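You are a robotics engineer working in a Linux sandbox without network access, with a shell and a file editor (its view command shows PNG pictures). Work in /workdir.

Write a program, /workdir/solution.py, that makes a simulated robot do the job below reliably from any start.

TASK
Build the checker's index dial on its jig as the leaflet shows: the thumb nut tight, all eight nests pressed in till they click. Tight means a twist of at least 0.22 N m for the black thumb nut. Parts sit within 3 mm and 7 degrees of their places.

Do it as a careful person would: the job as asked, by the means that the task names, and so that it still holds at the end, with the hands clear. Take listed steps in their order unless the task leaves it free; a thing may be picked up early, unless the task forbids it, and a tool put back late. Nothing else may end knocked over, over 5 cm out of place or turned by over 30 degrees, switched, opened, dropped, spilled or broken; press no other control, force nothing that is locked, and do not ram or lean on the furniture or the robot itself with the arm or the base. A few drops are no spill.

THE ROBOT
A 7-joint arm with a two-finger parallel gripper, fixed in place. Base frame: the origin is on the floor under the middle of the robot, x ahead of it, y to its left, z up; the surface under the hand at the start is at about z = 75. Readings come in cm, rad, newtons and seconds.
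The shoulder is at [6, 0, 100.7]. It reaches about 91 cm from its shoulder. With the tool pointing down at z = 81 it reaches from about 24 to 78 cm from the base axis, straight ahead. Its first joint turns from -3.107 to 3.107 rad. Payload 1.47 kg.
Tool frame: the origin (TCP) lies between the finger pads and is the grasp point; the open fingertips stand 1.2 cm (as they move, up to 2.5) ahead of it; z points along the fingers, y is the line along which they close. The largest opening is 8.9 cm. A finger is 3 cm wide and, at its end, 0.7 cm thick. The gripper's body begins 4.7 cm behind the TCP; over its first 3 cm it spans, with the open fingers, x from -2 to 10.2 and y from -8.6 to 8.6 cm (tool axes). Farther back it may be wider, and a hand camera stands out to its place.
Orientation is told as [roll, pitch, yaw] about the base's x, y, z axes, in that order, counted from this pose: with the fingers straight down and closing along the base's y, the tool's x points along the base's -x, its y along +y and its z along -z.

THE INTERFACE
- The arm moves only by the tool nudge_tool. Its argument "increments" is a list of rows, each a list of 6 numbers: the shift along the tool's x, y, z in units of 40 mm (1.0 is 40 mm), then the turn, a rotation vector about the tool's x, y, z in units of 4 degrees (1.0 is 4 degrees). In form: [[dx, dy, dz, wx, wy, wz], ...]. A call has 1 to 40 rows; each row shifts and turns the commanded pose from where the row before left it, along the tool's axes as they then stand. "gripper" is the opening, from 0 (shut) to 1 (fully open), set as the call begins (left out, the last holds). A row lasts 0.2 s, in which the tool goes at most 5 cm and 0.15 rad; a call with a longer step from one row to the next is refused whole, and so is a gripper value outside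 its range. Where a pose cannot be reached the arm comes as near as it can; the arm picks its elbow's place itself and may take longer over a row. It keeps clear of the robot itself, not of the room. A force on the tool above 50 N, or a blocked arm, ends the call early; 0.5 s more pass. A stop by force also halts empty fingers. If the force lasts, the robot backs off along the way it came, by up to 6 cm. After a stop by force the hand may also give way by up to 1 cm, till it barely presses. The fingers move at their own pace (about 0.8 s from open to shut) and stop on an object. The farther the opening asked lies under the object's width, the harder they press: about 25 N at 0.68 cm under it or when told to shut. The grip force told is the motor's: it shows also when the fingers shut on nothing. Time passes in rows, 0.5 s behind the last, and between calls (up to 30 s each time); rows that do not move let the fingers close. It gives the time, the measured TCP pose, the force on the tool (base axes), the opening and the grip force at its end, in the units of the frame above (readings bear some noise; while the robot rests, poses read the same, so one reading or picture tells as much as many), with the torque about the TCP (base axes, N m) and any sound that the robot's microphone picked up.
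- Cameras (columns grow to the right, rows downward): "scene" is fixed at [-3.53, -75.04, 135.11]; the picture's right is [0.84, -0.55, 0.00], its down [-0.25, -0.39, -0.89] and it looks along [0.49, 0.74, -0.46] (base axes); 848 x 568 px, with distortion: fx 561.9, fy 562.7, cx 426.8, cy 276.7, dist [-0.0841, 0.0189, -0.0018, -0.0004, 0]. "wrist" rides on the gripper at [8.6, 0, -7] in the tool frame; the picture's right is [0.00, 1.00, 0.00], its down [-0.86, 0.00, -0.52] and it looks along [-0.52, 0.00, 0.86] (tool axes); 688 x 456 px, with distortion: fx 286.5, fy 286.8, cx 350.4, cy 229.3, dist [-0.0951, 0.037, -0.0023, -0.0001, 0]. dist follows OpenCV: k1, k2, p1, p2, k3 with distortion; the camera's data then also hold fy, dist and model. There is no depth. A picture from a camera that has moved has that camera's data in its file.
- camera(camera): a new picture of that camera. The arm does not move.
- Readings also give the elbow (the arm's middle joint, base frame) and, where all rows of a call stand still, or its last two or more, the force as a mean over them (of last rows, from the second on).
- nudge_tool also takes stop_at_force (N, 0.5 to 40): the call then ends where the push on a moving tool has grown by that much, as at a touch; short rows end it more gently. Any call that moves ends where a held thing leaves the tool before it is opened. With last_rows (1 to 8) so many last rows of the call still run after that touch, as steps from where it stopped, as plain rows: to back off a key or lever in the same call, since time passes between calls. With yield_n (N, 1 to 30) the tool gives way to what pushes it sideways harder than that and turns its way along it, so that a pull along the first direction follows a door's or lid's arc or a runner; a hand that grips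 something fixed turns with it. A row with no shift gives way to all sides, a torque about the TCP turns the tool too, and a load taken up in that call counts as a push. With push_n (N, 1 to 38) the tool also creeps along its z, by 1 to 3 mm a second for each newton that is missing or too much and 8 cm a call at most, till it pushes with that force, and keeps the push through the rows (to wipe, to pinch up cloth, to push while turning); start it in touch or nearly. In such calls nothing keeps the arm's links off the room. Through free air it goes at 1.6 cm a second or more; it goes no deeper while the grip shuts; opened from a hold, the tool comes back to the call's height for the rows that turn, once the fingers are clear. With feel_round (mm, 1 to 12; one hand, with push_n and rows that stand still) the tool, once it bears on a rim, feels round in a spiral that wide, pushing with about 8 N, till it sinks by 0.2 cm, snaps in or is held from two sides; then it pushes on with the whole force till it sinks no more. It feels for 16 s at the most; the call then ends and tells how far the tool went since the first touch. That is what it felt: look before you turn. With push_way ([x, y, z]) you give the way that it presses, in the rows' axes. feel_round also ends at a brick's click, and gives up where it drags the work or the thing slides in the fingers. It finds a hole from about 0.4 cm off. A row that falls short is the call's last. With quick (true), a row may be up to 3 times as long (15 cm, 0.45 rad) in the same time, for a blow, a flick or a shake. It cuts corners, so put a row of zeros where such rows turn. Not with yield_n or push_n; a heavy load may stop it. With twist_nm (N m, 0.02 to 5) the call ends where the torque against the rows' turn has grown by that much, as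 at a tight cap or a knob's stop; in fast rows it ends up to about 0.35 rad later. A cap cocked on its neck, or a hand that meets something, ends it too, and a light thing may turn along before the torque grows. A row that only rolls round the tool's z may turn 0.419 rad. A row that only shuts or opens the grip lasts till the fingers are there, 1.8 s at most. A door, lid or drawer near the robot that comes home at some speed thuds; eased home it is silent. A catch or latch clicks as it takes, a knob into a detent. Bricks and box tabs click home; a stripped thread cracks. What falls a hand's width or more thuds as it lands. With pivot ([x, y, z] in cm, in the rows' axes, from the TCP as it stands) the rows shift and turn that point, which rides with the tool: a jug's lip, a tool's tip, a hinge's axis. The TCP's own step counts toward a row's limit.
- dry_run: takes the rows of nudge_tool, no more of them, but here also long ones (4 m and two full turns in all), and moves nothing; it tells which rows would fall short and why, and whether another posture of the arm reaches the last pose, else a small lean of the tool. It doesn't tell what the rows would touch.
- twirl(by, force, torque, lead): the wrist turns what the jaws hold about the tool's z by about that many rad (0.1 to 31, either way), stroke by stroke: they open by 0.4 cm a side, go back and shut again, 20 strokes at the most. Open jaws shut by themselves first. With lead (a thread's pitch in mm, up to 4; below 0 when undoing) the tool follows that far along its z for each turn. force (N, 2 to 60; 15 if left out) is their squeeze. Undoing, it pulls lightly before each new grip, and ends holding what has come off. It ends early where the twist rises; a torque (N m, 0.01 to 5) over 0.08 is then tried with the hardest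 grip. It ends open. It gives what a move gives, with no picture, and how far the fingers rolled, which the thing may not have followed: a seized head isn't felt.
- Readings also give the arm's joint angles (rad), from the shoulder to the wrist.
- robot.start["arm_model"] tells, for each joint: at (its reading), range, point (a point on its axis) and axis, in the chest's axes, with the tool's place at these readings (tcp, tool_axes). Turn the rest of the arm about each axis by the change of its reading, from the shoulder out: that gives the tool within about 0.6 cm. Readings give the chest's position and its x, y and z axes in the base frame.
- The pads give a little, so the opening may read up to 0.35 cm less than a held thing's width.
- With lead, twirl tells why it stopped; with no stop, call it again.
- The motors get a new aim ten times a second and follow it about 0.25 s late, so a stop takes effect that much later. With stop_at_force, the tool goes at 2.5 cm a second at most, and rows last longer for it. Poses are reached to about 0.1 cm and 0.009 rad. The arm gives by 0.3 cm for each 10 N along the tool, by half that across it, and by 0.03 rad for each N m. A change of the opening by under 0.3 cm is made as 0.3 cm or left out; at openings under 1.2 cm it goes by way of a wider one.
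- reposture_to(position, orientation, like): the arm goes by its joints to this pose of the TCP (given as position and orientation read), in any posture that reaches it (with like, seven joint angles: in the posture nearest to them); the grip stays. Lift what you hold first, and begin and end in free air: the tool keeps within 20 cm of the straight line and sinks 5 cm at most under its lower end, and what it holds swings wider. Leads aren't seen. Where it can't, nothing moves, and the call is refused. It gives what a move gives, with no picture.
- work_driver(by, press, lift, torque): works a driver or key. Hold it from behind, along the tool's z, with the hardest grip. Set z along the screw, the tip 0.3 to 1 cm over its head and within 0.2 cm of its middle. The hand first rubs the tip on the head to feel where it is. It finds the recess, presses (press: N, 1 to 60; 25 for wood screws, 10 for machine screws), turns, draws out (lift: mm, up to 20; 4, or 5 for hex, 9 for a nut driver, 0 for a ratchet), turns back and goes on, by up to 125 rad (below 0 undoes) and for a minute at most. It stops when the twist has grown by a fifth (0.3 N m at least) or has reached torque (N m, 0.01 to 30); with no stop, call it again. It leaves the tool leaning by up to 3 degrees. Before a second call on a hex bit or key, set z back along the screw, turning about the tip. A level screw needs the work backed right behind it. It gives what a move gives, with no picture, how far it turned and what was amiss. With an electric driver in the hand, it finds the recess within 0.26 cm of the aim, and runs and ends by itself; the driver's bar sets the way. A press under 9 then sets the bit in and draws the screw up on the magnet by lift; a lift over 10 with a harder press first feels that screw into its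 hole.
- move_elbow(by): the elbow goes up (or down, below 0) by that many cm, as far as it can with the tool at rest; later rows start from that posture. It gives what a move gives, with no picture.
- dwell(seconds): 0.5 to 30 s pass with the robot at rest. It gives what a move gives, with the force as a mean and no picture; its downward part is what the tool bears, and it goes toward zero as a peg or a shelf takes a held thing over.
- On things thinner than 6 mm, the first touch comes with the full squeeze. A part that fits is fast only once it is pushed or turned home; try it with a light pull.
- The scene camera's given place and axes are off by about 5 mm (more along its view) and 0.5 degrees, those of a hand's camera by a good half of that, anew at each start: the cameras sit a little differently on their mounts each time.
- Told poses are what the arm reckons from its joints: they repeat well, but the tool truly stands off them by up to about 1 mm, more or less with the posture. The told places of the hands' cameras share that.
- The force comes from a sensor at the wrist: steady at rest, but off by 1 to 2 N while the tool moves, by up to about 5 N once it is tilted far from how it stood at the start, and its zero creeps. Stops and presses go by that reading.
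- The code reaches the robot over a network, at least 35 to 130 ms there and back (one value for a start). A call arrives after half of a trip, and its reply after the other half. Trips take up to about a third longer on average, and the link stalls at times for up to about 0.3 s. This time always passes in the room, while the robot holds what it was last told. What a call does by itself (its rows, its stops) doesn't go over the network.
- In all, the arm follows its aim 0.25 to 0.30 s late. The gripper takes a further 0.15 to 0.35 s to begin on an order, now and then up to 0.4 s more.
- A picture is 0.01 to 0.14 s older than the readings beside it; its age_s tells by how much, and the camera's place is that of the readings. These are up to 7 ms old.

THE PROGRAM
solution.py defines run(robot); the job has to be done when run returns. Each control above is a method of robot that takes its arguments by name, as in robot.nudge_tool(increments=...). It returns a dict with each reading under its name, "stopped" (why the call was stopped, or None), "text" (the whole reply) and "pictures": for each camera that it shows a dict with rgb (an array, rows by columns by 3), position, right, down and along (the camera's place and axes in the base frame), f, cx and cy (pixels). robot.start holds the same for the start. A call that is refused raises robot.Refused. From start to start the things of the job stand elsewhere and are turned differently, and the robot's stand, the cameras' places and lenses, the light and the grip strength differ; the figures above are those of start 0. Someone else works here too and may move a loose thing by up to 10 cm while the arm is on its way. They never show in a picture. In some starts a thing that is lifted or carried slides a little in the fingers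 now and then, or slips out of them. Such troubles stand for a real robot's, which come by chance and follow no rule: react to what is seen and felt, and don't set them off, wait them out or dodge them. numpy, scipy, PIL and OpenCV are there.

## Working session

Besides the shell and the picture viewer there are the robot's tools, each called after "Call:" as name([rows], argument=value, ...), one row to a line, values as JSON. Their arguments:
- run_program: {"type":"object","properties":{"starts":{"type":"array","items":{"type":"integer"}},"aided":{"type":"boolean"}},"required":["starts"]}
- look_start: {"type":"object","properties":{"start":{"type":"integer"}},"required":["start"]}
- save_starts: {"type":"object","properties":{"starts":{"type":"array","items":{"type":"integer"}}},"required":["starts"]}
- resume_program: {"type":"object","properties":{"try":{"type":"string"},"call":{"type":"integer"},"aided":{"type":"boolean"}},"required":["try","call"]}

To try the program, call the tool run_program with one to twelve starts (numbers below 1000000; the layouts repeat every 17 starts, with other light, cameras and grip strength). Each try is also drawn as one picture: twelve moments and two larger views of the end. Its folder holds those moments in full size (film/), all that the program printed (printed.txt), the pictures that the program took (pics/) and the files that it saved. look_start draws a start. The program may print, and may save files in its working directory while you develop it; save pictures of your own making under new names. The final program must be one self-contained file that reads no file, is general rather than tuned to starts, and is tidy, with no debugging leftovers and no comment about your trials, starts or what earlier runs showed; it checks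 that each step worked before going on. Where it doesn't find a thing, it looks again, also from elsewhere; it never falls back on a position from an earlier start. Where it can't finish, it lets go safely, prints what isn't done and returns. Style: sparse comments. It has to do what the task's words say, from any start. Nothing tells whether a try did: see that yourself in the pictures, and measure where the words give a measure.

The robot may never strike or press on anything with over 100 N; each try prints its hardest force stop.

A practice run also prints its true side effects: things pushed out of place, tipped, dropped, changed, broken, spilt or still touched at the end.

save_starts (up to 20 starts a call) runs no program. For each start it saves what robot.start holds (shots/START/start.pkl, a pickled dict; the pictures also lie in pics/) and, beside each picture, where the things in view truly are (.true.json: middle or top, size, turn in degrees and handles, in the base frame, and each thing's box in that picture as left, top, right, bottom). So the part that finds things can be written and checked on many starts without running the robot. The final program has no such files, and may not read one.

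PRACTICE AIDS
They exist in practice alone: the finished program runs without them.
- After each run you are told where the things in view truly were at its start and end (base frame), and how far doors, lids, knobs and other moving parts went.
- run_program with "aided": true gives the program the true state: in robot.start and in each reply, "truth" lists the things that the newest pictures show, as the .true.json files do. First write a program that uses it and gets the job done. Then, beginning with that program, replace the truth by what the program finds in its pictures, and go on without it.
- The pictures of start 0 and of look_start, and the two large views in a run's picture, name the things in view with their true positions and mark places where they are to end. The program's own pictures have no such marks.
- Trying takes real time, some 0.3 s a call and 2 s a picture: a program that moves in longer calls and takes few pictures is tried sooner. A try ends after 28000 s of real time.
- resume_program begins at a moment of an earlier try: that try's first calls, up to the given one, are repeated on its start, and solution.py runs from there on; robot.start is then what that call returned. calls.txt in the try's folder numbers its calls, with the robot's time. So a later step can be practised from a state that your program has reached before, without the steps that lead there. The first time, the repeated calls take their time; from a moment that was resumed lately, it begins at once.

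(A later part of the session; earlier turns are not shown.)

Call:
run_program(starts=[1010,2021,3032,4043,5054,6065,7076,8087,9098,10109,11120,12131])

```text
start 1010: the program ran to its end; ended at 1198 s after 651 calls; force stops 0; side effects: none; picture: runs/041_start1010/film.png
truly, at the start (base frame, cm): bronze thrust ring middle [56.7, 21.7, 75.5], turned 81.0 degrees; dial hub middle [55.9, 40.3, 76.2], turned -12.0 degrees; index dial middle [41.5, 28.7, 76.1], turned -96.0 degrees; steel clamp ring middle [42.8, 47.9, 75.5], turned 148.0 degrees; steel dowel middle [56.5, -16.6, 77.4], turned -86.0 degrees; steel dowel middle [56.9, -21.0, 77.4], turned -86.0 degrees; yellow reject gate middle [55.8, -30.2, 76.0], turned 169.0 degrees; red nest middle [37.9, -13.8, 76.3], turned -94.0 degrees; red nest middle [37.6, -19.0, 76.3], turned -94.0 degrees; red nest middle [37.2, -24.2, 76.3], turned -94.0 degrees; red nest middle [36.9, -29.3, 76.3], turned -94.0 degrees; red nest middle [43.3, -14.1, 76.3], turned -94.0 degrees; red nest middle [43.0, -19.3, 76.3], turned -94.0 degrees; red nest middle [42.6, -24.5, 76.3], turned -94.0 degrees; red nest middle [42.3, -29.7, 76.3], turned -94.0 degrees; black thumb nut middle [58.2, 51.5, 76.1], turned 12.0 degrees
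truly, at the end (base frame, cm): bronze thrust ring middle [49.9, 9.0, 77.5], turned 79.0 degrees; index dial middle [49.8, 9.0, 81.5], turned -90.0 degrees; steel clamp ring middle [49.8, 9.0, 83.1], turned 148.0 degrees; yellow reject gate middle [48.8, 0.8, 83.8], turned -90.0 degrees; red nest middle [55.7, 6.6, 81.4], turned -49.0 degrees; red nest middle [43.9, 11.5, 81.4], turned -139.0 degrees; red nest middle [47.3, 3.1, 81.4], turned -95.0 degrees; red nest middle [52.2, 3.1, 81.4], turned -86.0 degrees; red nest middle [55.7, 11.5, 81.4], turned -93.0 degrees; red nest middle [47.3, 14.9, 81.4], turned -125.0 degrees; red nest middle [43.9, 6.6, 81.4], turned -126.0 degrees; black thumb nut middle [49.8, 9.0, 84.7], turned -20.0 degrees; nest tray middle [40.1, -21.7, 75.7], turned -94.0 degrees; dowel holder middle [56.7, -18.8, 75.9], turned -86.0 degrees
The index dial is built.

start 2021: the program ran to its end; ended at 1244 s after 680 calls; force stops 0; side effects: none; picture: runs/041_start2021/film.png
truly, at the start (base frame, cm): bronze thrust ring middle [33.9, 52.7, 75.5], turned -25.0 degrees; dial hub middle [32.3, 63.8, 76.2], turned -133.0 degrees; index dial middle [17.4, 56.8, 76.1], turned -49.0 degrees; steel clamp ring middle [19.4, 81.2, 75.5], turned 84.0 degrees; steel dowel middle [59.9, 29.8, 77.4], turned -45.0 degrees; steel dowel middle [63.0, 26.7, 77.4], turned -45.0 degrees; yellow reject gate middle [76.9, 25.2, 76.0], turned -157.0 degrees; red nest middle [49.5, 19.7, 76.3], turned -50.0 degrees; red nest middle [52.9, 15.7, 76.3], turned -50.0 degrees; red nest middle [56.2, 11.7, 76.3], turned -50.0 degrees; red nest middle [59.5, 7.7, 76.3], turned -50.0 degrees; red nest middle [53.7, 23.2, 76.3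], turned -50.0 degrees; red nest middle [57.0, 19.2, 76.3], turned -50.0 degrees; red nest middle [60.3, 15.2, 76.3], turned -50.0 degrees; red nest middle [63.7, 11.2, 76.3], turned -50.0 degrees; black thumb nut middle [10.2, 71.8, 76.1], turned -111.0 degrees
truly, at the end (base frame, cm): index dial middle [39.5, 45.2, 81.5], turned -45.0 degrees; steel clamp ring middle [39.5, 45.1, 83.1], turned 59.0 degrees; yellow reject gate middle [44.6, 38.6, 83.7], turned -45.0 degrees; red nest middle [45.4, 47.6, 81.4], turned -6.0 degrees; red nest middle [33.5, 42.8, 81.4], turned -37.0 degrees; red nest middle [41.9, 39.3, 81.4], turned -52.0 degrees; red nest middle [45.4, 42.7, 81.4], turned -37.0 degrees; red nest middle [41.9, 51.1, 81.4], turned -53.0 degrees; red nest middle [33.6, 47.6, 81.4], turned -78.0 degrees; red nest middle [37.0, 39.3, 81.4], turned -79.0 degrees; black thumb nut middle [39.5, 45.1, 84.7], turned -151.0 degrees; nest tray middle [56.6, 15.5, 75.7], turned -50.0 degrees
thumb nut tight: the part is not where it was set down
The index dial is built.

start 3032: the program ran to its end; ended at 1103 s after 613 calls; force stops 0; side effects: none; picture: runs/041_start3032/film.png
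truly, at the start (base frame, cm): bronze thrust ring middle [51.8, 14.0, 75.5], turned 165.0 degrees; dial hub middle [52.3, 25.9, 76.2], turned -165.0 degrees; index dial middle [35.5, 26.4, 76.1], turned -89.0 degrees; steel clamp ring middle [54.9, 44.4, 75.5], turned 152.0 degrees; steel dowel middle [53.6, -6.1, 77.4], turned -88.0 degrees; steel dowel middle [53.8, -10.5, 77.4], turned -88.0 degrees; yellow reject gate middle [61.1, -39.8, 76.0], turned 113.0 degrees; red nest middle [32.0, -20.6, 76.3], turned -79.0 degrees; red nest middle [33.0, -25.7, 76.3], turned -79.0 degrees; red nest middle [34.1, -30.8, 76.3], turned -79.0 degrees; red nest middle [35.1, -35.9, 76.3], turned -79.0 degrees; red nest middle [37.3, -19.6, 76.3], turned -79.0 degrees; red nest middle [38.3, -24.7, 76.3], turned -79.0 degrees; red nest middle [39.3, -29.8, 76.3], turned -79.0 degrees; red nest middle [40.4, -34.9, 76.3], turned -79.0 degrees; black thumb nut middle [39.7, 43.7, 76.1], turned -18.0 degrees
truly, at the end (base frame, cm): index dial middle [44.8, 4.0, 81.5], turned -91.0 degrees; steel clamp ring middle [44.8, 4.1, 83.1], turned 151.0 degrees; yellow reject gate middle [43.7, -4.2, 83.7], turned -90.0 degrees; red nest middle [50.7, 1.5, 81.4], turned -48.0 degrees; red nest middle [47.3, 9.9, 81.4], turned -49.0 degrees; red nest middle [39.0, 6.5, 81.4], turned -82.0 degrees; red nest middle [42.3, -1.8, 81.4], turned -96.0 degrees; red nest middle [47.2, -1.9, 81.4], turned -82.0 degrees; red nest middle [50.8, 6.4, 81.4], turned -95.0 degrees; red nest middle [42.5, 10.0, 81.4], turned -96.0 degrees; red nest middle [38.9, 1.6, 81.4], turned -134.0 degrees; black thumb nut middle [44.8, 4.0, 84.7], turned -54.0 degrees; dowel holder middle [53.7, -8.3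, 75.9], turned -88.0 degrees; nest tray middle [36.2, -27.8, 75.7], turned -79.0 degrees
nest 5 clicked in: the fingers did not close on the part
The index dial is built.

start 4043: the program ran to its end; ended at 1237 s after 670 calls; force stops 0; side effects: none; picture: runs/041_start4043/film.png
truly, at the start (base frame, cm): bronze thrust ring middle [50.8, 34.2, 75.5], turned 17.0 degrees; dial hub middle [32.5, 9.5, 76.2], turned 10.0 degrees; index dial middle [34.0, 31.7, 76.1], turned -89.0 degrees; steel clamp ring middle [48.1, 43.5, 75.5], turned 20.0 degrees; steel dowel middle [52.2, -20.9, 77.4], turned -74.0 degrees; steel dowel middle [53.4, -25.1, 77.4], turned -74.0 degrees; yellow reject gate middle [51.3, -36.2, 76.0], turned 13.0 degrees; red nest middle [31.8, -19.2, 76.3], turned -86.0 degrees; red nest middle [32.2, -24.4, 76.3], turned -86.0 degrees; red nest middle [32.6, -29.5, 76.3], turned -86.0 degrees; red nest middle [33.0, -34.7, 76.3], turned -86.0 degrees; red nest middle [37.1, -18.8, 76.3], turned -86.0 degrees; red nest middle [37.5, -24.0, 76.3], turned -86.0 degrees; red nest middle [37.9, -29.1, 76.3], turned -86.0 degrees; red nest middle [38.3, -34.3, 76.3], turned -86.0 degrees; black thumb nut middle [31.0, 45.2, 76.1], turned -49.0 degrees
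truly, at the end (base frame, cm): index dial middle [44.8, 4.0, 81.5], turned -90.0 degrees; steel clamp ring middle [44.7, 4.0, 83.1], turned 16.0 degrees; yellow reject gate middle [43.8, -4.2, 83.7], turned -90.0 degrees; red nest middle [50.7, 1.6, 81.4], turned -34.0 degrees; red nest middle [47.2, 9.9, 81.4], turned -36.0 degrees; red nest middle [38.9, 6.4, 81.4], turned -70.0 degrees; red nest middle [42.4, -1.9, 81.4], turned -79.0 degrees; red nest middle [47.3, -1.9, 81.4], turned -70.0 degrees; red nest middle [50.7, 6.5, 81.4], turned -84.0 degrees; red nest middle [42.3, 9.9, 81.4], turned -114.0 degrees; red nest middle [38.9, 1.5, 81.4], turned 7.0 degrees; black thumb nut middle [44.8, 4.0, 84.7], turned -83.0 degrees; nest tray middle [35.0, -26.7, 75.7], turned -86.0 degrees; dowel holder middle [52.8, -23.0, 75.9], turned -74.0 degrees; leaflet middle [66.4, 15.4, 88.3], turned -92.0 degrees
thrust ring on the spindle: the fingers did not close on the part
The index dial is built.

start 5054: the program ran to its end; ended at 1020 s after 557 calls; force stops 0; side effects: none; picture: runs/041_start5054/film.png
truly, at the start (base frame, cm): bronze thrust ring middle [53.2, 2.9, 75.5], turned -17.0 degrees; dial hub middle [51.8, 30.5, 76.2], turned 172.0 degrees; index dial middle [36.1, 20.9, 76.1], turned -169.0 degrees; steel clamp ring middle [48.0, 39.0, 75.5], turned -19.0 degrees; steel dowel middle [55.6, -15.8, 77.4], turned -100.0 degrees; steel dowel middle [54.8, -20.1, 77.4], turned -100.0 degrees; yellow reject gate middle [53.3, -34.3, 76.0], turned -94.0 degrees; red nest middle [35.3, -21.6, 76.3], turned -91.0 degrees; red nest middle [35.2, -26.8, 76.3], turned -91.0 degrees; red nest middle [35.1, -32.0, 76.3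], turned -91.0 degrees; red nest middle [35.0, -37.2, 76.3], turned -91.0 degrees; red nest middle [40.7, -21.7, 76.3], turned -91.0 degrees; red nest middle [40.6, -26.9, 76.3], turned -91.0 degrees; red nest middle [40.5, -32.1, 76.3], turned -91.0 degrees; red nest middle [40.4, -37.3, 76.3], turned -91.0 degrees; black thumb nut middle [39.6, 40.2, 76.1], turned 43.0 degrees
truly, at the end (base frame, cm): index dial middle [44.9, -1.0, 81.5], turned -89.0 degrees; steel clamp ring middle [44.8, -1.0, 83.1], turned -15.0 degrees; yellow reject gate middle [43.7, -9.2, 83.7], turned -90.0 degrees; red nest middle [50.8, -3.4, 81.4], turned -46.0 degrees; red nest middle [47.2, 5.0, 81.4], turned -44.0 degrees; red nest middle [38.9, 1.4, 81.4], turned -136.0 degrees; red nest middle [42.5, -6.9, 81.4], turned -90.0 degrees; red nest middle [47.4, -6.9, 81.4], turned -74.0 degrees; red nest middle [50.7, 1.5, 81.4], turned -91.0 degrees; red nest middle [42.3, 4.9, 81.4], turned -120.0 degrees; red nest middle [39.0, -3.5, 81.4], turned -1.0 degrees; black thumb nut middle [44.8, -1.0, 84.7], turned 6.0 degrees; nest tray middle [37.9, -29.4, 75.7], turned -91.0 degrees; dowel holder middle [55.2, -18.0, 75.9], turned -99.0 degrees
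The index dial is built.

start 6065: the program ran to its end; ended at 946 s after 352 calls; force stops 0; side effects: none; picture: runs/041_start6065/film.png
truly, at the start (base frame, cm): bronze thrust ring middle [28.7, 58.7, 75.5], turned 146.0 degrees; index dial middle [14.6, 50.9, 76.1], turned -32.0 degrees; steel dowel middle [52.6, 32.1, 77.4], turned -75.0 degrees; steel dowel middle [53.8, 27.9, 77.4], turned -75.0 degrees; yellow reject gate middle [73.6, 19.5, 76.0], turned -124.0 degrees; red nest middle [43.6, 13.5, 76.3], turned -43.0 degrees; red nest middle [47.4, 10.0, 76.3], turned -43.0 degrees; red nest middle [51.2, 6.4, 76.3], turned -43.0 degrees; red nest middle [55.0, 2.9, 76.3], turned -43.0 degrees; red nest middle [47.3, 17.5, 76.3], turned -43.0 degrees; red nest middle [51.1, 13.9, 76.3], turned -43.0 degrees; red nest middle [54.9, 10.4, 76.3], turned -43.0 degrees; red nest middle [58.7, 6.8, 76.3], turned -43.0 degrees; black thumb nut middle [4.9, 65.1, 76.1], turned 20.0 degrees; nest tray middle [51.2, 10.2, 75.7], turned -43.0 degrees; dowel holder middle [53.2, 30.0, 75.9], turned -75.0 degrees
truly, at the end (base frame, cm): index dial middle [35.9, 41.6, 81.5], turned -45.0 degrees; steel clamp ring middle [36.0, 41.6, 83.1], turned -37.0 degrees; yellow reject gate middle [73.6, 19.5, 76.0], turned -124.0 degrees; red nest middle [43.6, 13.5, 76.3], turned -43.0 degrees; red nest middle [47.4, 10.0, 76.3], turned -43.0 degrees; red nest middle [51.2, 6.4, 76.3], turned -43.0 degrees; red nest middle [55.0, 2.9, 76.3], turned -43.0 degrees; red nest middle [47.3, 17.5, 76.3], turned -43.0 degrees; red nest middle [51.1, 13.9, 76.3], turned -43.0 degrees; red nest middle [54.9, 10.4, 76.3], turned -43.0 degrees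; red nest middle [58.7, 6.8, 76.3], turned -43.0 degrees; black thumb nut middle [35.9, 41.6, 85.5], turned -156.0 degrees; dowel holder middle [53.2, 30.0, 75.9], turned -75.0 degrees; leaflet middle [41.5, 68.4, 88.3], turned -45.0 degrees; optical thread checker cord middle [69.1, 52.4, 76.0]; nest tray middle [51.2, 10.2, 75.7], turned -43.0 degrees
thumb nut tight: the nut does not come tight
thumb nut tight: there is no clear way for the hand
thumb nut tight: there is no clear way for the hand
thumb nut tight: there is no clear way for the hand
thumb nut tight: there is no clear way for the hand
thumb nut tight: there is no clear way for the hand
thumb nut tight: there is no clear way for the hand
thumb nut tight: there is no clear way for the hand
Stopping: thumb nut tight failed again and again
Not done: thumb nut tight; nest 1 clicked in; nest 2 clicked in; nest 3 clicked in; nest 4 clicked in; nest 5 clicked in; nest 6 clicked in; nest 7 clicked in; nest 8 clicked in; gate on the post

start 7076: the program ran to its end; ended at 1042 s after 553 calls; force stops 0; side effects: none; picture: runs/041_start7076/film.png
truly, at the start (base frame, cm): bronze thrust ring middle [52.7, 39.0, 75.5], turned 31.0 degrees; dial hub middle [27.2, 56.4, 76.2], turned -108.0 degrees; index dial middle [12.4, 51.6, 76.1], turned -45.0 degrees; steel clamp ring middle [22.3, 39.7, 75.5], turned -158.0 degrees; steel dowel middle [54.2, 30.3, 77.4], turned -38.0 degrees; steel dowel middle [57.6, 27.6, 77.4], turned -38.0 degrees; yellow reject gate middle [72.2, 16.4, 76.0], turned -172.0 degrees; red nest middle [46.4, 14.9, 76.3], turned -37.0 degrees; red nest middle [50.5, 11.7, 76.3], turned -37.0 degrees; red nest middle [54.7, 8.6, 76.3], turned -37.0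 degrees; red nest middle [58.8, 5.4, 76.3], turned -37.0 degrees; red nest middle [49.7, 19.2, 76.3], turned -37.0 degrees; red nest middle [53.8, 16.0, 76.3], turned -37.0 degrees; red nest middle [57.9, 12.8, 76.3], turned -37.0 degrees; red nest middle [62.1, 9.7, 76.3], turned -37.0 degrees; black thumb nut middle [20.2, 66.6, 76.1], turned -169.0 degrees
truly, at the end (base frame, cm): index dial middle [35.9, 41.6, 81.5], turned -45.0 degrees; steel clamp ring middle [35.9, 41.6, 83.1], turned 171.0 degrees; yellow reject gate middle [41.0, 35.0, 83.7], turned -45.0 degrees; red nest middle [41.9, 44.0, 81.4], turned -8.0 degrees; red nest middle [33.5, 47.6, 81.4], turned -10.0 degrees; red nest middle [30.0, 39.2, 81.4], turned -32.0 degrees; red nest middle [38.3, 35.7, 81.4], turned -53.0 degrees; red nest middle [41.8, 39.1, 81.4], turned -38.0 degrees; red nest middle [38.4, 47.5, 81.4], turned -33.0 degrees; red nest middle [30.0, 44.1, 81.4], turned -76.0 degrees; red nest middle [33.4, 35.7, 81.4], turned 38.0 degrees; black thumb nut middle [35.9, 41.6, 84.7], turned 147.0 degrees; nest tray middle [54.2, 12.3, 75.7], turned -37.0 degrees; dowel holder middle [55.9, 28.9, 75.9], turned -38.0 degrees
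The index dial is built.

start 8087: the program ran to its end; ended at 1018 s after 387 calls; force stops 0; side effects: none; picture: runs/041_start8087/film.png
truly, at the start (base frame, cm): bronze thrust ring middle [20.9, 37.0, 75.5], turned -31.0 degrees; dial hub middle [27.3, 57.3, 76.2], turned -75.0 degrees; index dial middle [11.7, 51.9, 76.1], turned -41.0 degrees; steel clamp ring middle [-1.2, 60.3, 75.5], turned 100.0 degrees; steel dowel middle [55.3, 33.3, 77.4], turned -43.0 degrees; steel dowel middle [58.5, 30.3, 77.4], turned -43.0 degrees; yellow reject gate middle [75.7, 23.0, 76.0], turned -63.0 degrees; red nest middle [45.9, 20.4, 76.3], turned -44.0 degrees; red nest middle [49.6, 16.7, 76.3], turned -44.0 degrees; red nest middle [53.3, 13.1, 76.3], turned -44.0 degrees; red nest middle [57.0, 9.5, 76.3], turned -44.0 degrees; red nest middle [49.6, 24.2, 76.3], turned -44.0 degrees; red nest middle [53.3, 20.6, 76.3], turned -44.0 degrees; red nest middle [57.1, 17.0, 76.3], turned -44.0 degrees; red nest middle [60.8, 13.3, 76.3], turned -44.0 degrees; black thumb nut middle [8.8, 67.4, 76.1], turned 45.0 degrees
truly, at the end (base frame, cm): bronze thrust ring middle [36.0, 41.5, 77.5], turned -29.0 degrees; index dial middle [36.0, 41.6, 81.5], turned -45.0 degrees; steel clamp ring middle [35.9, 41.6, 83.1], turned 100.0 degrees; yellow reject gate middle [75.7, 23.0, 76.0], turned -63.0 degrees; red nest middle [45.9, 20.4, 76.3], turned -44.0 degrees; red nest middle [49.6, 16.7, 76.3], turned -44.0 degrees; red nest middle [53.3, 13.1, 76.3], turned -44.0 degrees; red nest middle [57.0, 9.5, 76.3], turned -44.0 degrees; red nest middle [49.6, 24.2, 76.3], turned -44.0 degrees; red nest middle [53.3, 20.6, 76.3], turned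 -44.0 degrees; red nest middle [57.1, 17.0, 76.3], turned -44.0 degrees; red nest middle [60.8, 13.3, 76.3], turned -44.0 degrees; black thumb nut middle [35.9, 41.6, 85.5], turned -158.0 degrees; leaflet middle [42.5, 66.5, 88.3], turned -45.0 degrees; dowel holder middle [56.9, 31.8, 75.9], turned -43.0 degrees; nest tray middle [53.3, 16.9, 75.7], turned -44.0 degrees
thumb nut tight: the nut does not come tight
thumb nut tight: there is no clear way for the hand
thumb nut tight: there is no clear way for the hand
thumb nut tight: there is no clear way for the hand
thumb nut tight: there is no clear way for the hand
thumb nut tight: there is no clear way for the hand
thumb nut tight: there is no clear way for the hand
thumb nut tight: there is no clear way for the hand
Stopping: thumb nut tight failed again and again
Not done: thumb nut tight; nest 1 clicked in; nest 2 clicked in; nest 3 clicked in; nest 4 clicked in; nest 5 clicked in; nest 6 clicked in; nest 7 clicked in; nest 8 clicked in; gate on the post

start 9098: the program ran to its end; ended at 1053 s after 561 calls; force stops 0; side effects: none; picture: runs/041_start9098/film.png
truly, at the start (base frame, cm): bronze thrust ring middle [31.9, 17.1, 75.5], turned -40.0 degrees; dial hub middle [49.8, 25.1, 76.2], turned 153.0 degrees; index dial middle [34.7, 35.5, 76.1], turned -7.0 degrees; steel clamp ring middle [50.6, 50.4, 75.5], turned -71.0 degrees; steel dowel middle [54.6, -1.9, 77.4], turned -118.0 degrees; steel dowel middle [52.5, -5.8, 77.4], turned -118.0 degrees; yellow reject gate middle [67.8, -26.3, 76.0], turned 144.0 degrees; red nest middle [32.0, -11.4, 76.3], turned -90.0 degrees; red nest middle [32.1, -16.6, 76.3], turned -90.0 degrees; red nest middle [32.1, -21.8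, 76.3], turned -90.0 degrees; red nest middle [32.1, -27.0, 76.3], turned -90.0 degrees; red nest middle [37.4, -11.4, 76.3], turned -90.0 degrees; red nest middle [37.5, -16.6, 76.3], turned -90.0 degrees; red nest middle [37.5, -21.8, 76.3], turned -90.0 degrees; red nest middle [37.5, -27.0, 76.3], turned -90.0 degrees; black thumb nut middle [32.4, 51.8, 76.1], turned 151.0 degrees
truly, at the end (base frame, cm): index dial middle [44.9, 14.0, 81.5], turned -90.0 degrees; steel clamp ring middle [44.8, 14.0, 83.1], turned -87.0 degrees; yellow reject gate middle [43.8, 5.8, 83.7], turned -90.0 degrees; red nest middle [50.8, 11.6, 81.4], turned -40.0 degrees; red nest middle [47.3, 19.9, 81.4], turned -44.0 degrees; red nest middle [38.9, 16.5, 81.4], turned -134.0 degrees; red nest middle [42.4, 8.1, 81.4], turned -89.0 degrees; red nest middle [47.3, 8.1, 81.4], turned -74.0 degrees; red nest middle [50.8, 16.5, 81.4], turned -90.0 degrees; red nest middle [42.4, 19.9, 81.4], turned -119.0 degrees; red nest middle [38.9, 11.6, 81.4], turned -119.0 degrees; black thumb nut middle [44.8, 14.0, 84.7], turned 135.0 degrees; dowel holder middle [53.6, -3.9, 75.9], turned -118.0 degrees; nest tray middle [34.8, -19.2, 75.7], turned -90.0 degrees; leaflet middle [66.1, 27.2, 88.3], turned -89.0 degrees
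The index dial is built.

start 10109: the program ran to its end; ended at 986 s after 508 calls; force stops 0; side effects: none; picture: runs/041_start10109/film.png
truly, at the start (base frame, cm): bronze thrust ring middle [43.2, 47.6, 75.5], turned -147.0 degrees; dial hub middle [38.2, 56.1, 76.2], turned 145.0 degrees; index dial middle [23.3, 48.3, 76.1], turned 55.0 degrees; steel clamp ring middle [23.2, 69.4, 75.5], turned -62.0 degrees; steel dowel middle [68.6, 26.0, 77.4], turned -34.0 degrees; steel dowel middle [72.3, 23.6, 77.4], turned -34.0 degrees; yellow reject gate middle [70.1, 41.0, 76.0], turned -172.0 degrees; red nest middle [54.8, 18.0, 76.3], turned -61.0 degrees; red nest middle [57.3, 13.5, 76.3], turned -61.0 degrees; red nest middle [59.9, 9.0, 76.3], turned -61.0 degrees; red nest middle [62.5, 4.4, 76.3], turned -61.0 degrees; red nest middle [59.5, 20.7, 76.3], turned -61.0 degrees; red nest middle [62.0, 16.1, 76.3], turned -61.0 degrees; red nest middle [64.6, 11.6, 76.3], turned -61.0 degrees; red nest middle [67.2, 7.1, 76.3], turned -61.0 degrees; black thumb nut middle [8.8, 57.7, 76.1], turned -82.0 degrees
truly, at the end (base frame, cm): index dial middle [46.6, 38.1, 81.5], turned 136.0 degrees; steel clamp ring middle [46.6, 38.1, 83.1], turned -59.0 degrees; yellow reject gate middle [51.6, 31.5, 83.7], turned -45.0 degrees; red nest middle [52.6, 35.7, 81.4], turned -29.0 degrees; red nest middle [48.9, 44.0, 81.4], turned -45.0 degrees; red nest middle [40.7, 35.5, 81.4], turned -89.0 degrees; red nest middle [49.2, 32.2, 81.4], turned -45.0 degrees; red nest middle [52.4, 40.6, 81.4], turned 2.0 degrees; red nest middle [44.0, 43.9, 81.4], turned 1.0 degrees; red nest middle [40.6, 40.4, 81.4], turned -74.0 degrees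; red nest middle [44.3, 32.1, 81.4], turned -75.0 degrees; black thumb nut middle [46.5, 38.0, 84.7], turned -111.0 degrees; nest tray middle [61.0, 12.6, 75.7], turned -61.0 degrees
The index dial is built.

start 11120: the program ran to its end; ended at 1331 s after 675 calls; force stops 1, the hardest at 50 N; side effects: none; picture: runs/041_start11120/film.png
truly, at the start (base frame, cm): bronze thrust ring middle [46.3, 5.8, 75.5], turned -21.0 degrees; dial hub middle [29.2, -0.1, 76.2], turned 29.0 degrees; index dial middle [31.7, 14.7, 76.1], turned -96.0 degrees; steel clamp ring middle [39.8, 31.2, 75.5], turned -161.0 degrees; steel dowel middle [48.7, -29.9, 77.4], turned -90.0 degrees; steel dowel middle [48.7, -34.3, 77.4], turned -90.0 degrees; yellow reject gate middle [45.9, -42.1, 76.0], turned -173.0 degrees; red nest middle [27.8, -25.9, 76.3], turned -91.0 degrees; red nest middle [27.7, -31.1, 76.3], turned -91.0 degrees; red nest middle [27.7, -36.3, 76.3], turned -91.0 degrees; red nest middle [27.6, -41.5, 76.3], turned -91.0 degrees; red nest middle [33.2, -25.9, 76.3], turned -91.0 degrees; red nest middle [33.1, -31.1, 76.3], turned -91.0 degrees; red nest middle [33.1, -36.3, 76.3], turned -91.0 degrees; red nest middle [33.0, -41.5, 76.3], turned -91.0 degrees; black thumb nut middle [46.0, 20.0, 76.1], turned -143.0 degrees
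truly, at the end (base frame, cm): bronze thrust ring middle [46.4, 5.8, 75.5], turned -19.0 degrees; dial hub middle [29.8, 0.0, 76.2], turned 31.0 degrees; index dial middle [31.7, 14.7, 76.1], turned -96.0 degrees; steel clamp ring middle [39.8, 31.2, 75.5], turned -161.0 degrees; steel dowel middle [48.7, -29.9, 77.4], turned -90.0 degrees; steel dowel middle [48.7, -34.3, 77.4], turned -90.0 degrees; yellow reject gate middle [45.9, -42.1, 76.0], turned -173.0 degrees; red nest middle [27.8, -25.9, 76.3], turned -91.0 degrees; red nest middle [27.7, -31.1, 76.3], turned -91.0 degrees; red nest middle [27.7, -36.3, 76.3], turned -91.0 degrees; red nest middle [27.6, -41.5, 76.3], turned -91.0 degrees; red nest middle [33.2, -25.9, 76.3], turned -91.0 degrees; red nest middle [33.1, -31.1, 76.3], turned -91.0 degrees; red nest middle [33.1, -36.3, 76.3], turned -91.0 degrees; red nest middle [33.0, -41.5, 76.3], turned -91.0 degrees; black thumb nut middle [46.0, 20.0, 76.1], turned -143.0 degrees
thrust ring on the spindle: the part could not be lifted
hub on the key: the part does not go in
hub on the key: the part does not go in
hub on the key: the part does not go in
hub on the key: the part does not go in
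hub on the key: the part does not go in
hub on the key: the part does not go in
hub on the key: the part does not go in
hub on the key: the part does not go in
Stopping: hub on the key failed again and again
Not done: hub on the key; dowel 1 in the hub; dowel 2 in the hub; dial on the dowels; clamp ring on the dial; thumb nut tight; nest 1 clicked in; nest 2 clicked in; nest 3 clicked in; nest 4 clicked in; nest 5 clicked in; nest 6 clicked in; nest 7 clicked in; nest 8 clicked in; gate on the post

start 12131: the program ran to its end; ended at 1054 s after 550 calls; force stops 0; side effects: none; picture: runs/041_start12131/film.png
truly, at the start (base frame, cm): bronze thrust ring middle [35.8, -18.8, 75.5], turned -144.0 degrees; dial hub middle [52.6, 17.5, 76.2], turned -90.0 degrees; index dial middle [35.4, 8.9, 76.1], turned 31.0 degrees; steel clamp ring middle [47.9, 28.2, 75.5], turned -11.0 degrees; steel dowel middle [52.9, -32.5, 77.4], turned -84.0 degrees; steel dowel middle [53.4, -36.9, 77.4], turned -84.0 degrees; yellow reject gate middle [57.3, -24.1, 76.0], turned 26.0 degrees; red nest middle [37.5, -35.4, 76.3], turned -91.0 degrees; red nest middle [37.4, -40.6, 76.3], turned -91.0 degrees; red nest middle [37.3, -45.8, 76.3], turned -91.0 degrees; red nest middle [37.1, -51.0, 76.3], turned -91.0 degrees; red nest middle [42.9, -35.5, 76.3], turned -91.0 degrees; red nest middle [42.8, -40.7, 76.3], turned -91.0 degrees; red nest middle [42.7, -45.9, 76.3], turned -91.0 degrees; red nest middle [42.5, -51.1, 76.3], turned -91.0 degrees; black thumb nut middle [32.6, 27.2, 76.1], turned 160.0 degrees
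truly, at the end (base frame, cm): index dial middle [44.8, -10.9, 81.5], turned 89.0 degrees; steel clamp ring middle [44.8, -11.0, 83.1], turned -17.0 degrees; yellow reject gate middle [43.7, -19.2, 83.7], turned -90.0 degrees; red nest middle [50.7, -13.5, 81.4], turned -47.0 degrees; red nest middle [47.4, -5.1, 81.4], turned -48.0 degrees; red nest middle [39.0, -8.4, 81.4], turned -142.0 degrees; red nest middle [42.3, -16.8, 81.4], turned -78.0 degrees; red nest middle [47.2, -16.9, 81.4], turned -76.0 degrees; red nest middle [50.8, -8.6, 81.4], turned -31.0 degrees; red nest middle [42.5, -5.0, 81.4], turned 176.0 degrees; red nest middle [38.9, -13.3, 81.4], turned -122.0 degrees; black thumb nut middle [44.8, -11.0, 84.7], turned 113.0 degrees; dowel holder middle [53.1, -34.7, 75.9], turned -84.0 degrees; nest tray middle [40.0, -43.2, 75.7], turned -91.0 degrees
The index dial is built.
```

```bash
cd /workdir
wc -l dev/src/*.py; cat dev/build.sh; cat dev/ed.py; sed -n 1,215p dev/src/g_job.py
```

```text
  168 dev/src/a_geometry.py
  153 dev/src/b_things.py
  314 dev/src/c_vision.py
  137 dev/src/d_arm.py
  222 dev/src/e_planning.py
  255 dev/src/f_station.py
  425 dev/src/g_job.py
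 1674 total
#!/bin/bash
cd /workdir; cat dev/src/*.py > dev/sol.py; cp dev/sol.py solution.py
[ "$1" = dev ] && cat dev/hook.py >> solution.py
python -m py_compile solution.py
def sub(f, old, new, n=1):
    p=f'/workdir/dev/src/{f}.py' if '/' not in f else f; s=open(p).read()
    assert s.count(old)>=1, ('missing', f, old[:60])
    assert n==0 or s.count(old)==n, ('count', s.count(old), old[:60])
    open(p,'w').write(s.replace(old,new))
def between(f, a, b, new):
    p=f'/workdir/dev/src/{f}.py' if '/' not in f else f; s=open(p).read()
    i=s.index(a); j=s.index(b,i) if b else len(s)
    open(p,'w').write(s[:i]+new+s[j:])
# ---------------------------------------------------------------- the job

@dataclass
class Step:
    title: str
    kind: Kind
    place: np.ndarray           # in the jig's frame
    entry: float                # how far over its place the part may first touch


STEPS = [Step('thrust ring on the spindle', THRUST_RING, pose(z=2.0), 7.5),
         Step('hub on the key', HUB, pose(z=3.0), 6.5),
         *[Step(f'dowel {n} in the hub', DOWEL, pose(x, 0, 3.0), 2.4)
           for n, x in ((1, -DOWEL_CIRCLE), (2, DOWEL_CIRCLE))],
         Step('dial on the dowels', DIAL, pose(z=5.4), 4.1),
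         Step('clamp ring on the dial', CLAMP_RING, pose(z=7.6), 1.9),
         Step('thumb nut tight', NUT, pose(z=8.6), 0.9),
         *[Step(f'nest {n} clicked in', NEST, pose(*place, 5.4), 0.8) for n, place in enumerate(NEST_PLACES, 1)],
         Step('gate on the post', GATE, pose(POST, 0, 7.8), 2.2)]
LEANS = rad([0, -8, 8, -16, 16, -24, 24, 32, 40])
CARRY = BENCH + 13


def persist(title, action, mend=lambda: False):
    """Tries the action till it works. Between the attempts mend is called, which may find the work done."""
    for attempt in range(8):
        try:
            if not (attempt and mend()):
                action()
            return
        except Trouble as trouble:
            print(f'{title}: {trouble}')
    raise GiveUp(f'{title} failed again and again')


class Job(Station):
    def __init__(self, robot):
        super().__init__(Arm(robot))
        self.left = list(STEPS)
        self.origin = None          # the held thing as it stood before
        self.astray = False         # whether the present step's part may be anywhere

    def build(self):
        persist('finding the parts', lambda: self.survey(self.wanted(), self.find_jig()))
        while self.left:
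            step, self.astray, self.arm.sounds = self.left[0], False, ''
            persist(step.title, lambda: self.mount(step), lambda: self.recover(step))
            self.left.pop(0)

    def stand_down(self):
        """Lets go of whatever is held and takes the hand away from the work."""
        try:
            self.put_back()
            if self.fixed:
                self.travel(self.rest())
        except (Trouble, self.arm.robot.Refused):
            if self.holding():
                self.lower(BENCH)
                self.release()

    def wanted(self):
        kinds = [step.kind for step in self.left] + [TRAY, BLOCK]
        order = TRAY, DIAL, HUB, THRUST_RING, GATE, BLOCK, DOWEL, NEST, CLAMP_RING, NUT
        return {kind: kinds.count(kind) for kind in order if kind in kinds}

    def place_of(self, step):
        if step.kind is NEST:
            dial = next(thing.T for thing in self.fixed if thing.kind is DIAL)
            return self.jig @ pose(yaw=wrap(yaw_of(inv(self.jig) @ dial), np.pi)) @ step.place
        return self.jig @ step.place

    def recover(self, step):
        """Frees the hand and finds the parts anew. True if the step's part turns out to sit at its place."""
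        kind, place = step.kind, self.place_of(step)
        self.put_back()
        if self.astray and kind is not NUT and self.confirm(kind, place):
            return True
        before = [thing.T for thing in self.loose if thing.kind is kind and not thing.stray]
        views = self.survey(self.wanted())
        if self.astray:
            new = [thing for thing in self.loose if thing.kind is kind and kind is not DOWEL
                   and all(distance(thing.T, T) > 0.7 for T in before)]
            merit = 0
            if len(new) == 1:
                self.loose.remove(new[0])
                merit, thing = self.inspect(kind, new[0].T)
            if merit < 0.45:
                hooks = [apply(place, kind.middle + z * UP) for z in np.arange(0.8, step.entry + 1, 2)]
                thing = self.find_stray(kind, views, hooks)
            self.loose += [thing] if thing else []
        return False

    def mount(self, step):
        things = [thing for thing in self.loose if thing.kind is step.kind]
        for thing in sorted(things, key=lambda thing: (not thing.stray, distance(thing.T, self.jig))):
            place = self.take(thing, self.place_of(step))
            if self.held:
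                break
        else:
            self.astray = True
            raise Trouble(f'no {step.kind.name} is in sight')
        self.arm.sounds = ''
        if step.kind is NUT:
            self.screw_on(place)
        else:
            self.insert(place, step.entry)
        self.release()
        if not self.confirm(step.kind, place):
            raise Trouble('the part is not at its place')

    # -- taking

    def take(self, thing, place):
        """Picks the thing up in a grip that suits the place. Gives the pose that it is to have there."""
        for _ in range(5):
            if thing.stray and self.times_found(thing) > 2:
                way = None
            elif thing.lies and thing.kind is not DOWEL:
                way = choose_turn(thing, self.free_spots(thing), self.solids(but=thing))
            else:
                (cost, state, target), thing.T = self.direct_way(thing, thing.T, place)
                if cost < np.inf:
                    self.pick(thing, state)
                    return target
                way = None
            thing = self.shift(thing, *way or self.way_closer(thing, place))
        raise Trouble('the part cannot be taken')

    def direct_way(self, thing, T, place):
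        """The best grasp for the thing at that pose, and the pose, which for a lying dowel tells its upper end."""
        kind, solids = thing.kind, self.solids(but=thing)
        if Thing(kind, T).lies:
            ends = Thing(kind, T), Thing(kind, flipped(kind, T))
            ways = [(choose_grasp(end, place, solids, lying_grasps(end)), end.T) for end in ends]
            return min(ways, key=lambda way: way[0][0])
        leans = {NUT: LEANS[:1], DOWEL: LEANS}.get(kind, LEANS[:7])
        return choose_grasp(Thing(kind, T), place, solids, upright_grasps(kind, leans)), T

    def free_spots(self, thing):
        """Spots on the bench with room for the thing, in easy reach; the best first."""
        spots = plane_grid(self.jig, (-38, 42, -13, 7), 0, 3.0).reshape(-1, 3)
        room = np.min([solid.gap(spots + 0.5 * UP) for solid in self.solids(but=thing)], axis=0) - thing.kind.radius
        stretch = np.maximum(np.abs(norm((spots - SHOULDER)[:, :2], axis=1) - 45) - 10, 0)
        order = np.argsort(0.02 * norm(spots - thing.middle, axis=1) + 0.5 * stretch - np.minimum(room, 5))
        return spots[order[room[order] > 1]][:20]

    def way_closer(self, thing, place):
        """A grasp and a free spot for a thing that is too far off or lies awkwardly."""
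        kind, solids, spots = thing.kind, self.solids(but=thing), self.free_spots(thing)
        attitude, grasps = np.eye(4), odd_grasps(thing, solids, self.random)
        if thing.lies:
            attitude[:3, :3] = (pose(pitch=np.pi / 2) if kind is DOWEL else thing.T)[:3, :3]
            attitude[2, 3] = 0.3 - apply(attitude, kind.rims[:, :3])[:, 2].min()
        elif not thing.stray:
            grasps = [*upright_grasps(kind, LEANS), *grasps]
        for spot, yaw in product(spots[::2], rad([0, 90, 180, 270])):
            cost, state, spot = choose_grasp(thing, pose(*spot, yaw_of(self.jig) + yaw) @ attitude, solids, grasps)
            if cost < np.inf and (choose_turn(Thing(kind, spot), spots, solids) if thing.lies and kind is not DOWEL
                                  else self.direct_way(thing, spot, place)[0][0] < np.inf):
                return state, spot
        raise Trouble('there is no room for the hand')

    def shift(self, thing, state, spot):
        """Moves the thing to the spot and looks how it has come to rest there."""
        self.pick(thing, state)
        if not self.held:
            raise Trouble('the part is not where it was')
        self.set_down(spot)
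        merit, thing = self.inspect(thing.kind, spot)
        if merit < 0.33:
            raise Trouble('the part is not where it was set down')
        self.loose.append(thing)
        return thing

    def pick(self, thing, state):
        """Takes the thing and lifts it. Nothing is held after reaching for a dowel that is no longer there."""
        arm, kind = self.arm, thing.kind
        grasp = inv(thing.T) @ tool_pose(state)
        width = span(kind, grasp)
        self.set_jaws(width + PLAY)
        self.travel(above(state, HOVER))
        if not thing.stray:
            self.sight(thing)
        state = state_of(thing.T @ grasp)
        reached = arm.move(above(state, 4.5)) and arm.move(state, 0.3, stop_at_force=5)
        if reached and kind is DOWEL and thing.lies:
            reached = arm.move(above(state, -0.5), 0.05, stop_at_force=4)
        if not reached:
            if not thing.stray or arm.state[2] > state[2] + 0.25:
                raise Trouble('the fingers met something')
            arm.move(above(arm.aim, 0.1))
        arm.grip(width - 0.8)
        if kind is DOWEL and arm.gap < 0.3:
            self.release()
            self.astray |= thing.stray
            self.loose.remove(thing)
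            return
        T, share, screens = thing.T, 1, self.screens()
        hidden = any(s.hides(apply(arm.tool, arm.lens), apply(T, kind.level * UP)) for s in screens)
        if not (hidden or thing.stray or kind is DOWEL):
            T, share = fit([arm.picture()], kind, T, (0.1, 0.1, 0, 0, 0, 0.05 * bool(kind.period)), (6, 3, 2), screens)
        if abs(arm.gap - width) > 0.4 or share < 0.4:
            raise Trouble('the fingers did not close on the part')
        self.loose.remove(thing)
        self.held, self.origin, self.astray = Thing(kind, inv(arm.tool) @ T), replace(thing, T=T), True
        self.held.T[1, 3] -= self.held.middle[1]
        if kind is NUT and norm((T - self.jig)[:2, 3]) < 0.6:
            self.unscrew()
        if not (arm.move(above(arm.aim, 2.5), 0.5, stop_at_force=20) and arm.move(above(arm.aim, HOVER - 2.5), 2)):
            raise Trouble('the part could not be lifted')

    def sight(self, thing):
        """Takes a close picture of the thing and corrects its pose."""
        views, screens = [self.arm.picture()], self.screens()
        base = thing
```

```bash
cd /workdir; ls dev dev/src
```

```text
dev:
ALL.pkl
J.pkl
a.png
base.py
build.sh
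cam.py
drop_all.py
drop_some.py
dropbuild.sh
ed.py
ends.py
final_v1.py
hook.py
kin.py
lg.py
m1.png
m2.png
mont.py
o.png
o1.txt
o118.png
o121.png
o2.txt
res.pkl
sol.py
src
src_before_strays
src_ctx7
t1.py
t10.py
t11.py
t12.py
t13.py
t14.py
t15.py
t16.py
t17.py
t18.py
t19.py
t2.py
t20.py
t21.py
t22.py
t23.py
t24.py
t25.py
t26.py
t27.py
t28.py
t29.py
t3.py
t30.py
t31.py
t32.py
t33.py
t34.py
t35.py
t36.py
t37.py
t38.py
t39.py
t4.py
t40.py
t41.py
t5.py
t6.py
t7.py
t8.py
t9.py
tr.sh
tr2.sh
x3.npy

dev/src:
a_geometry.py
b_things.py
c_vision.py
d_arm.py
e_planning.py
f_station.py
g_job.py
```

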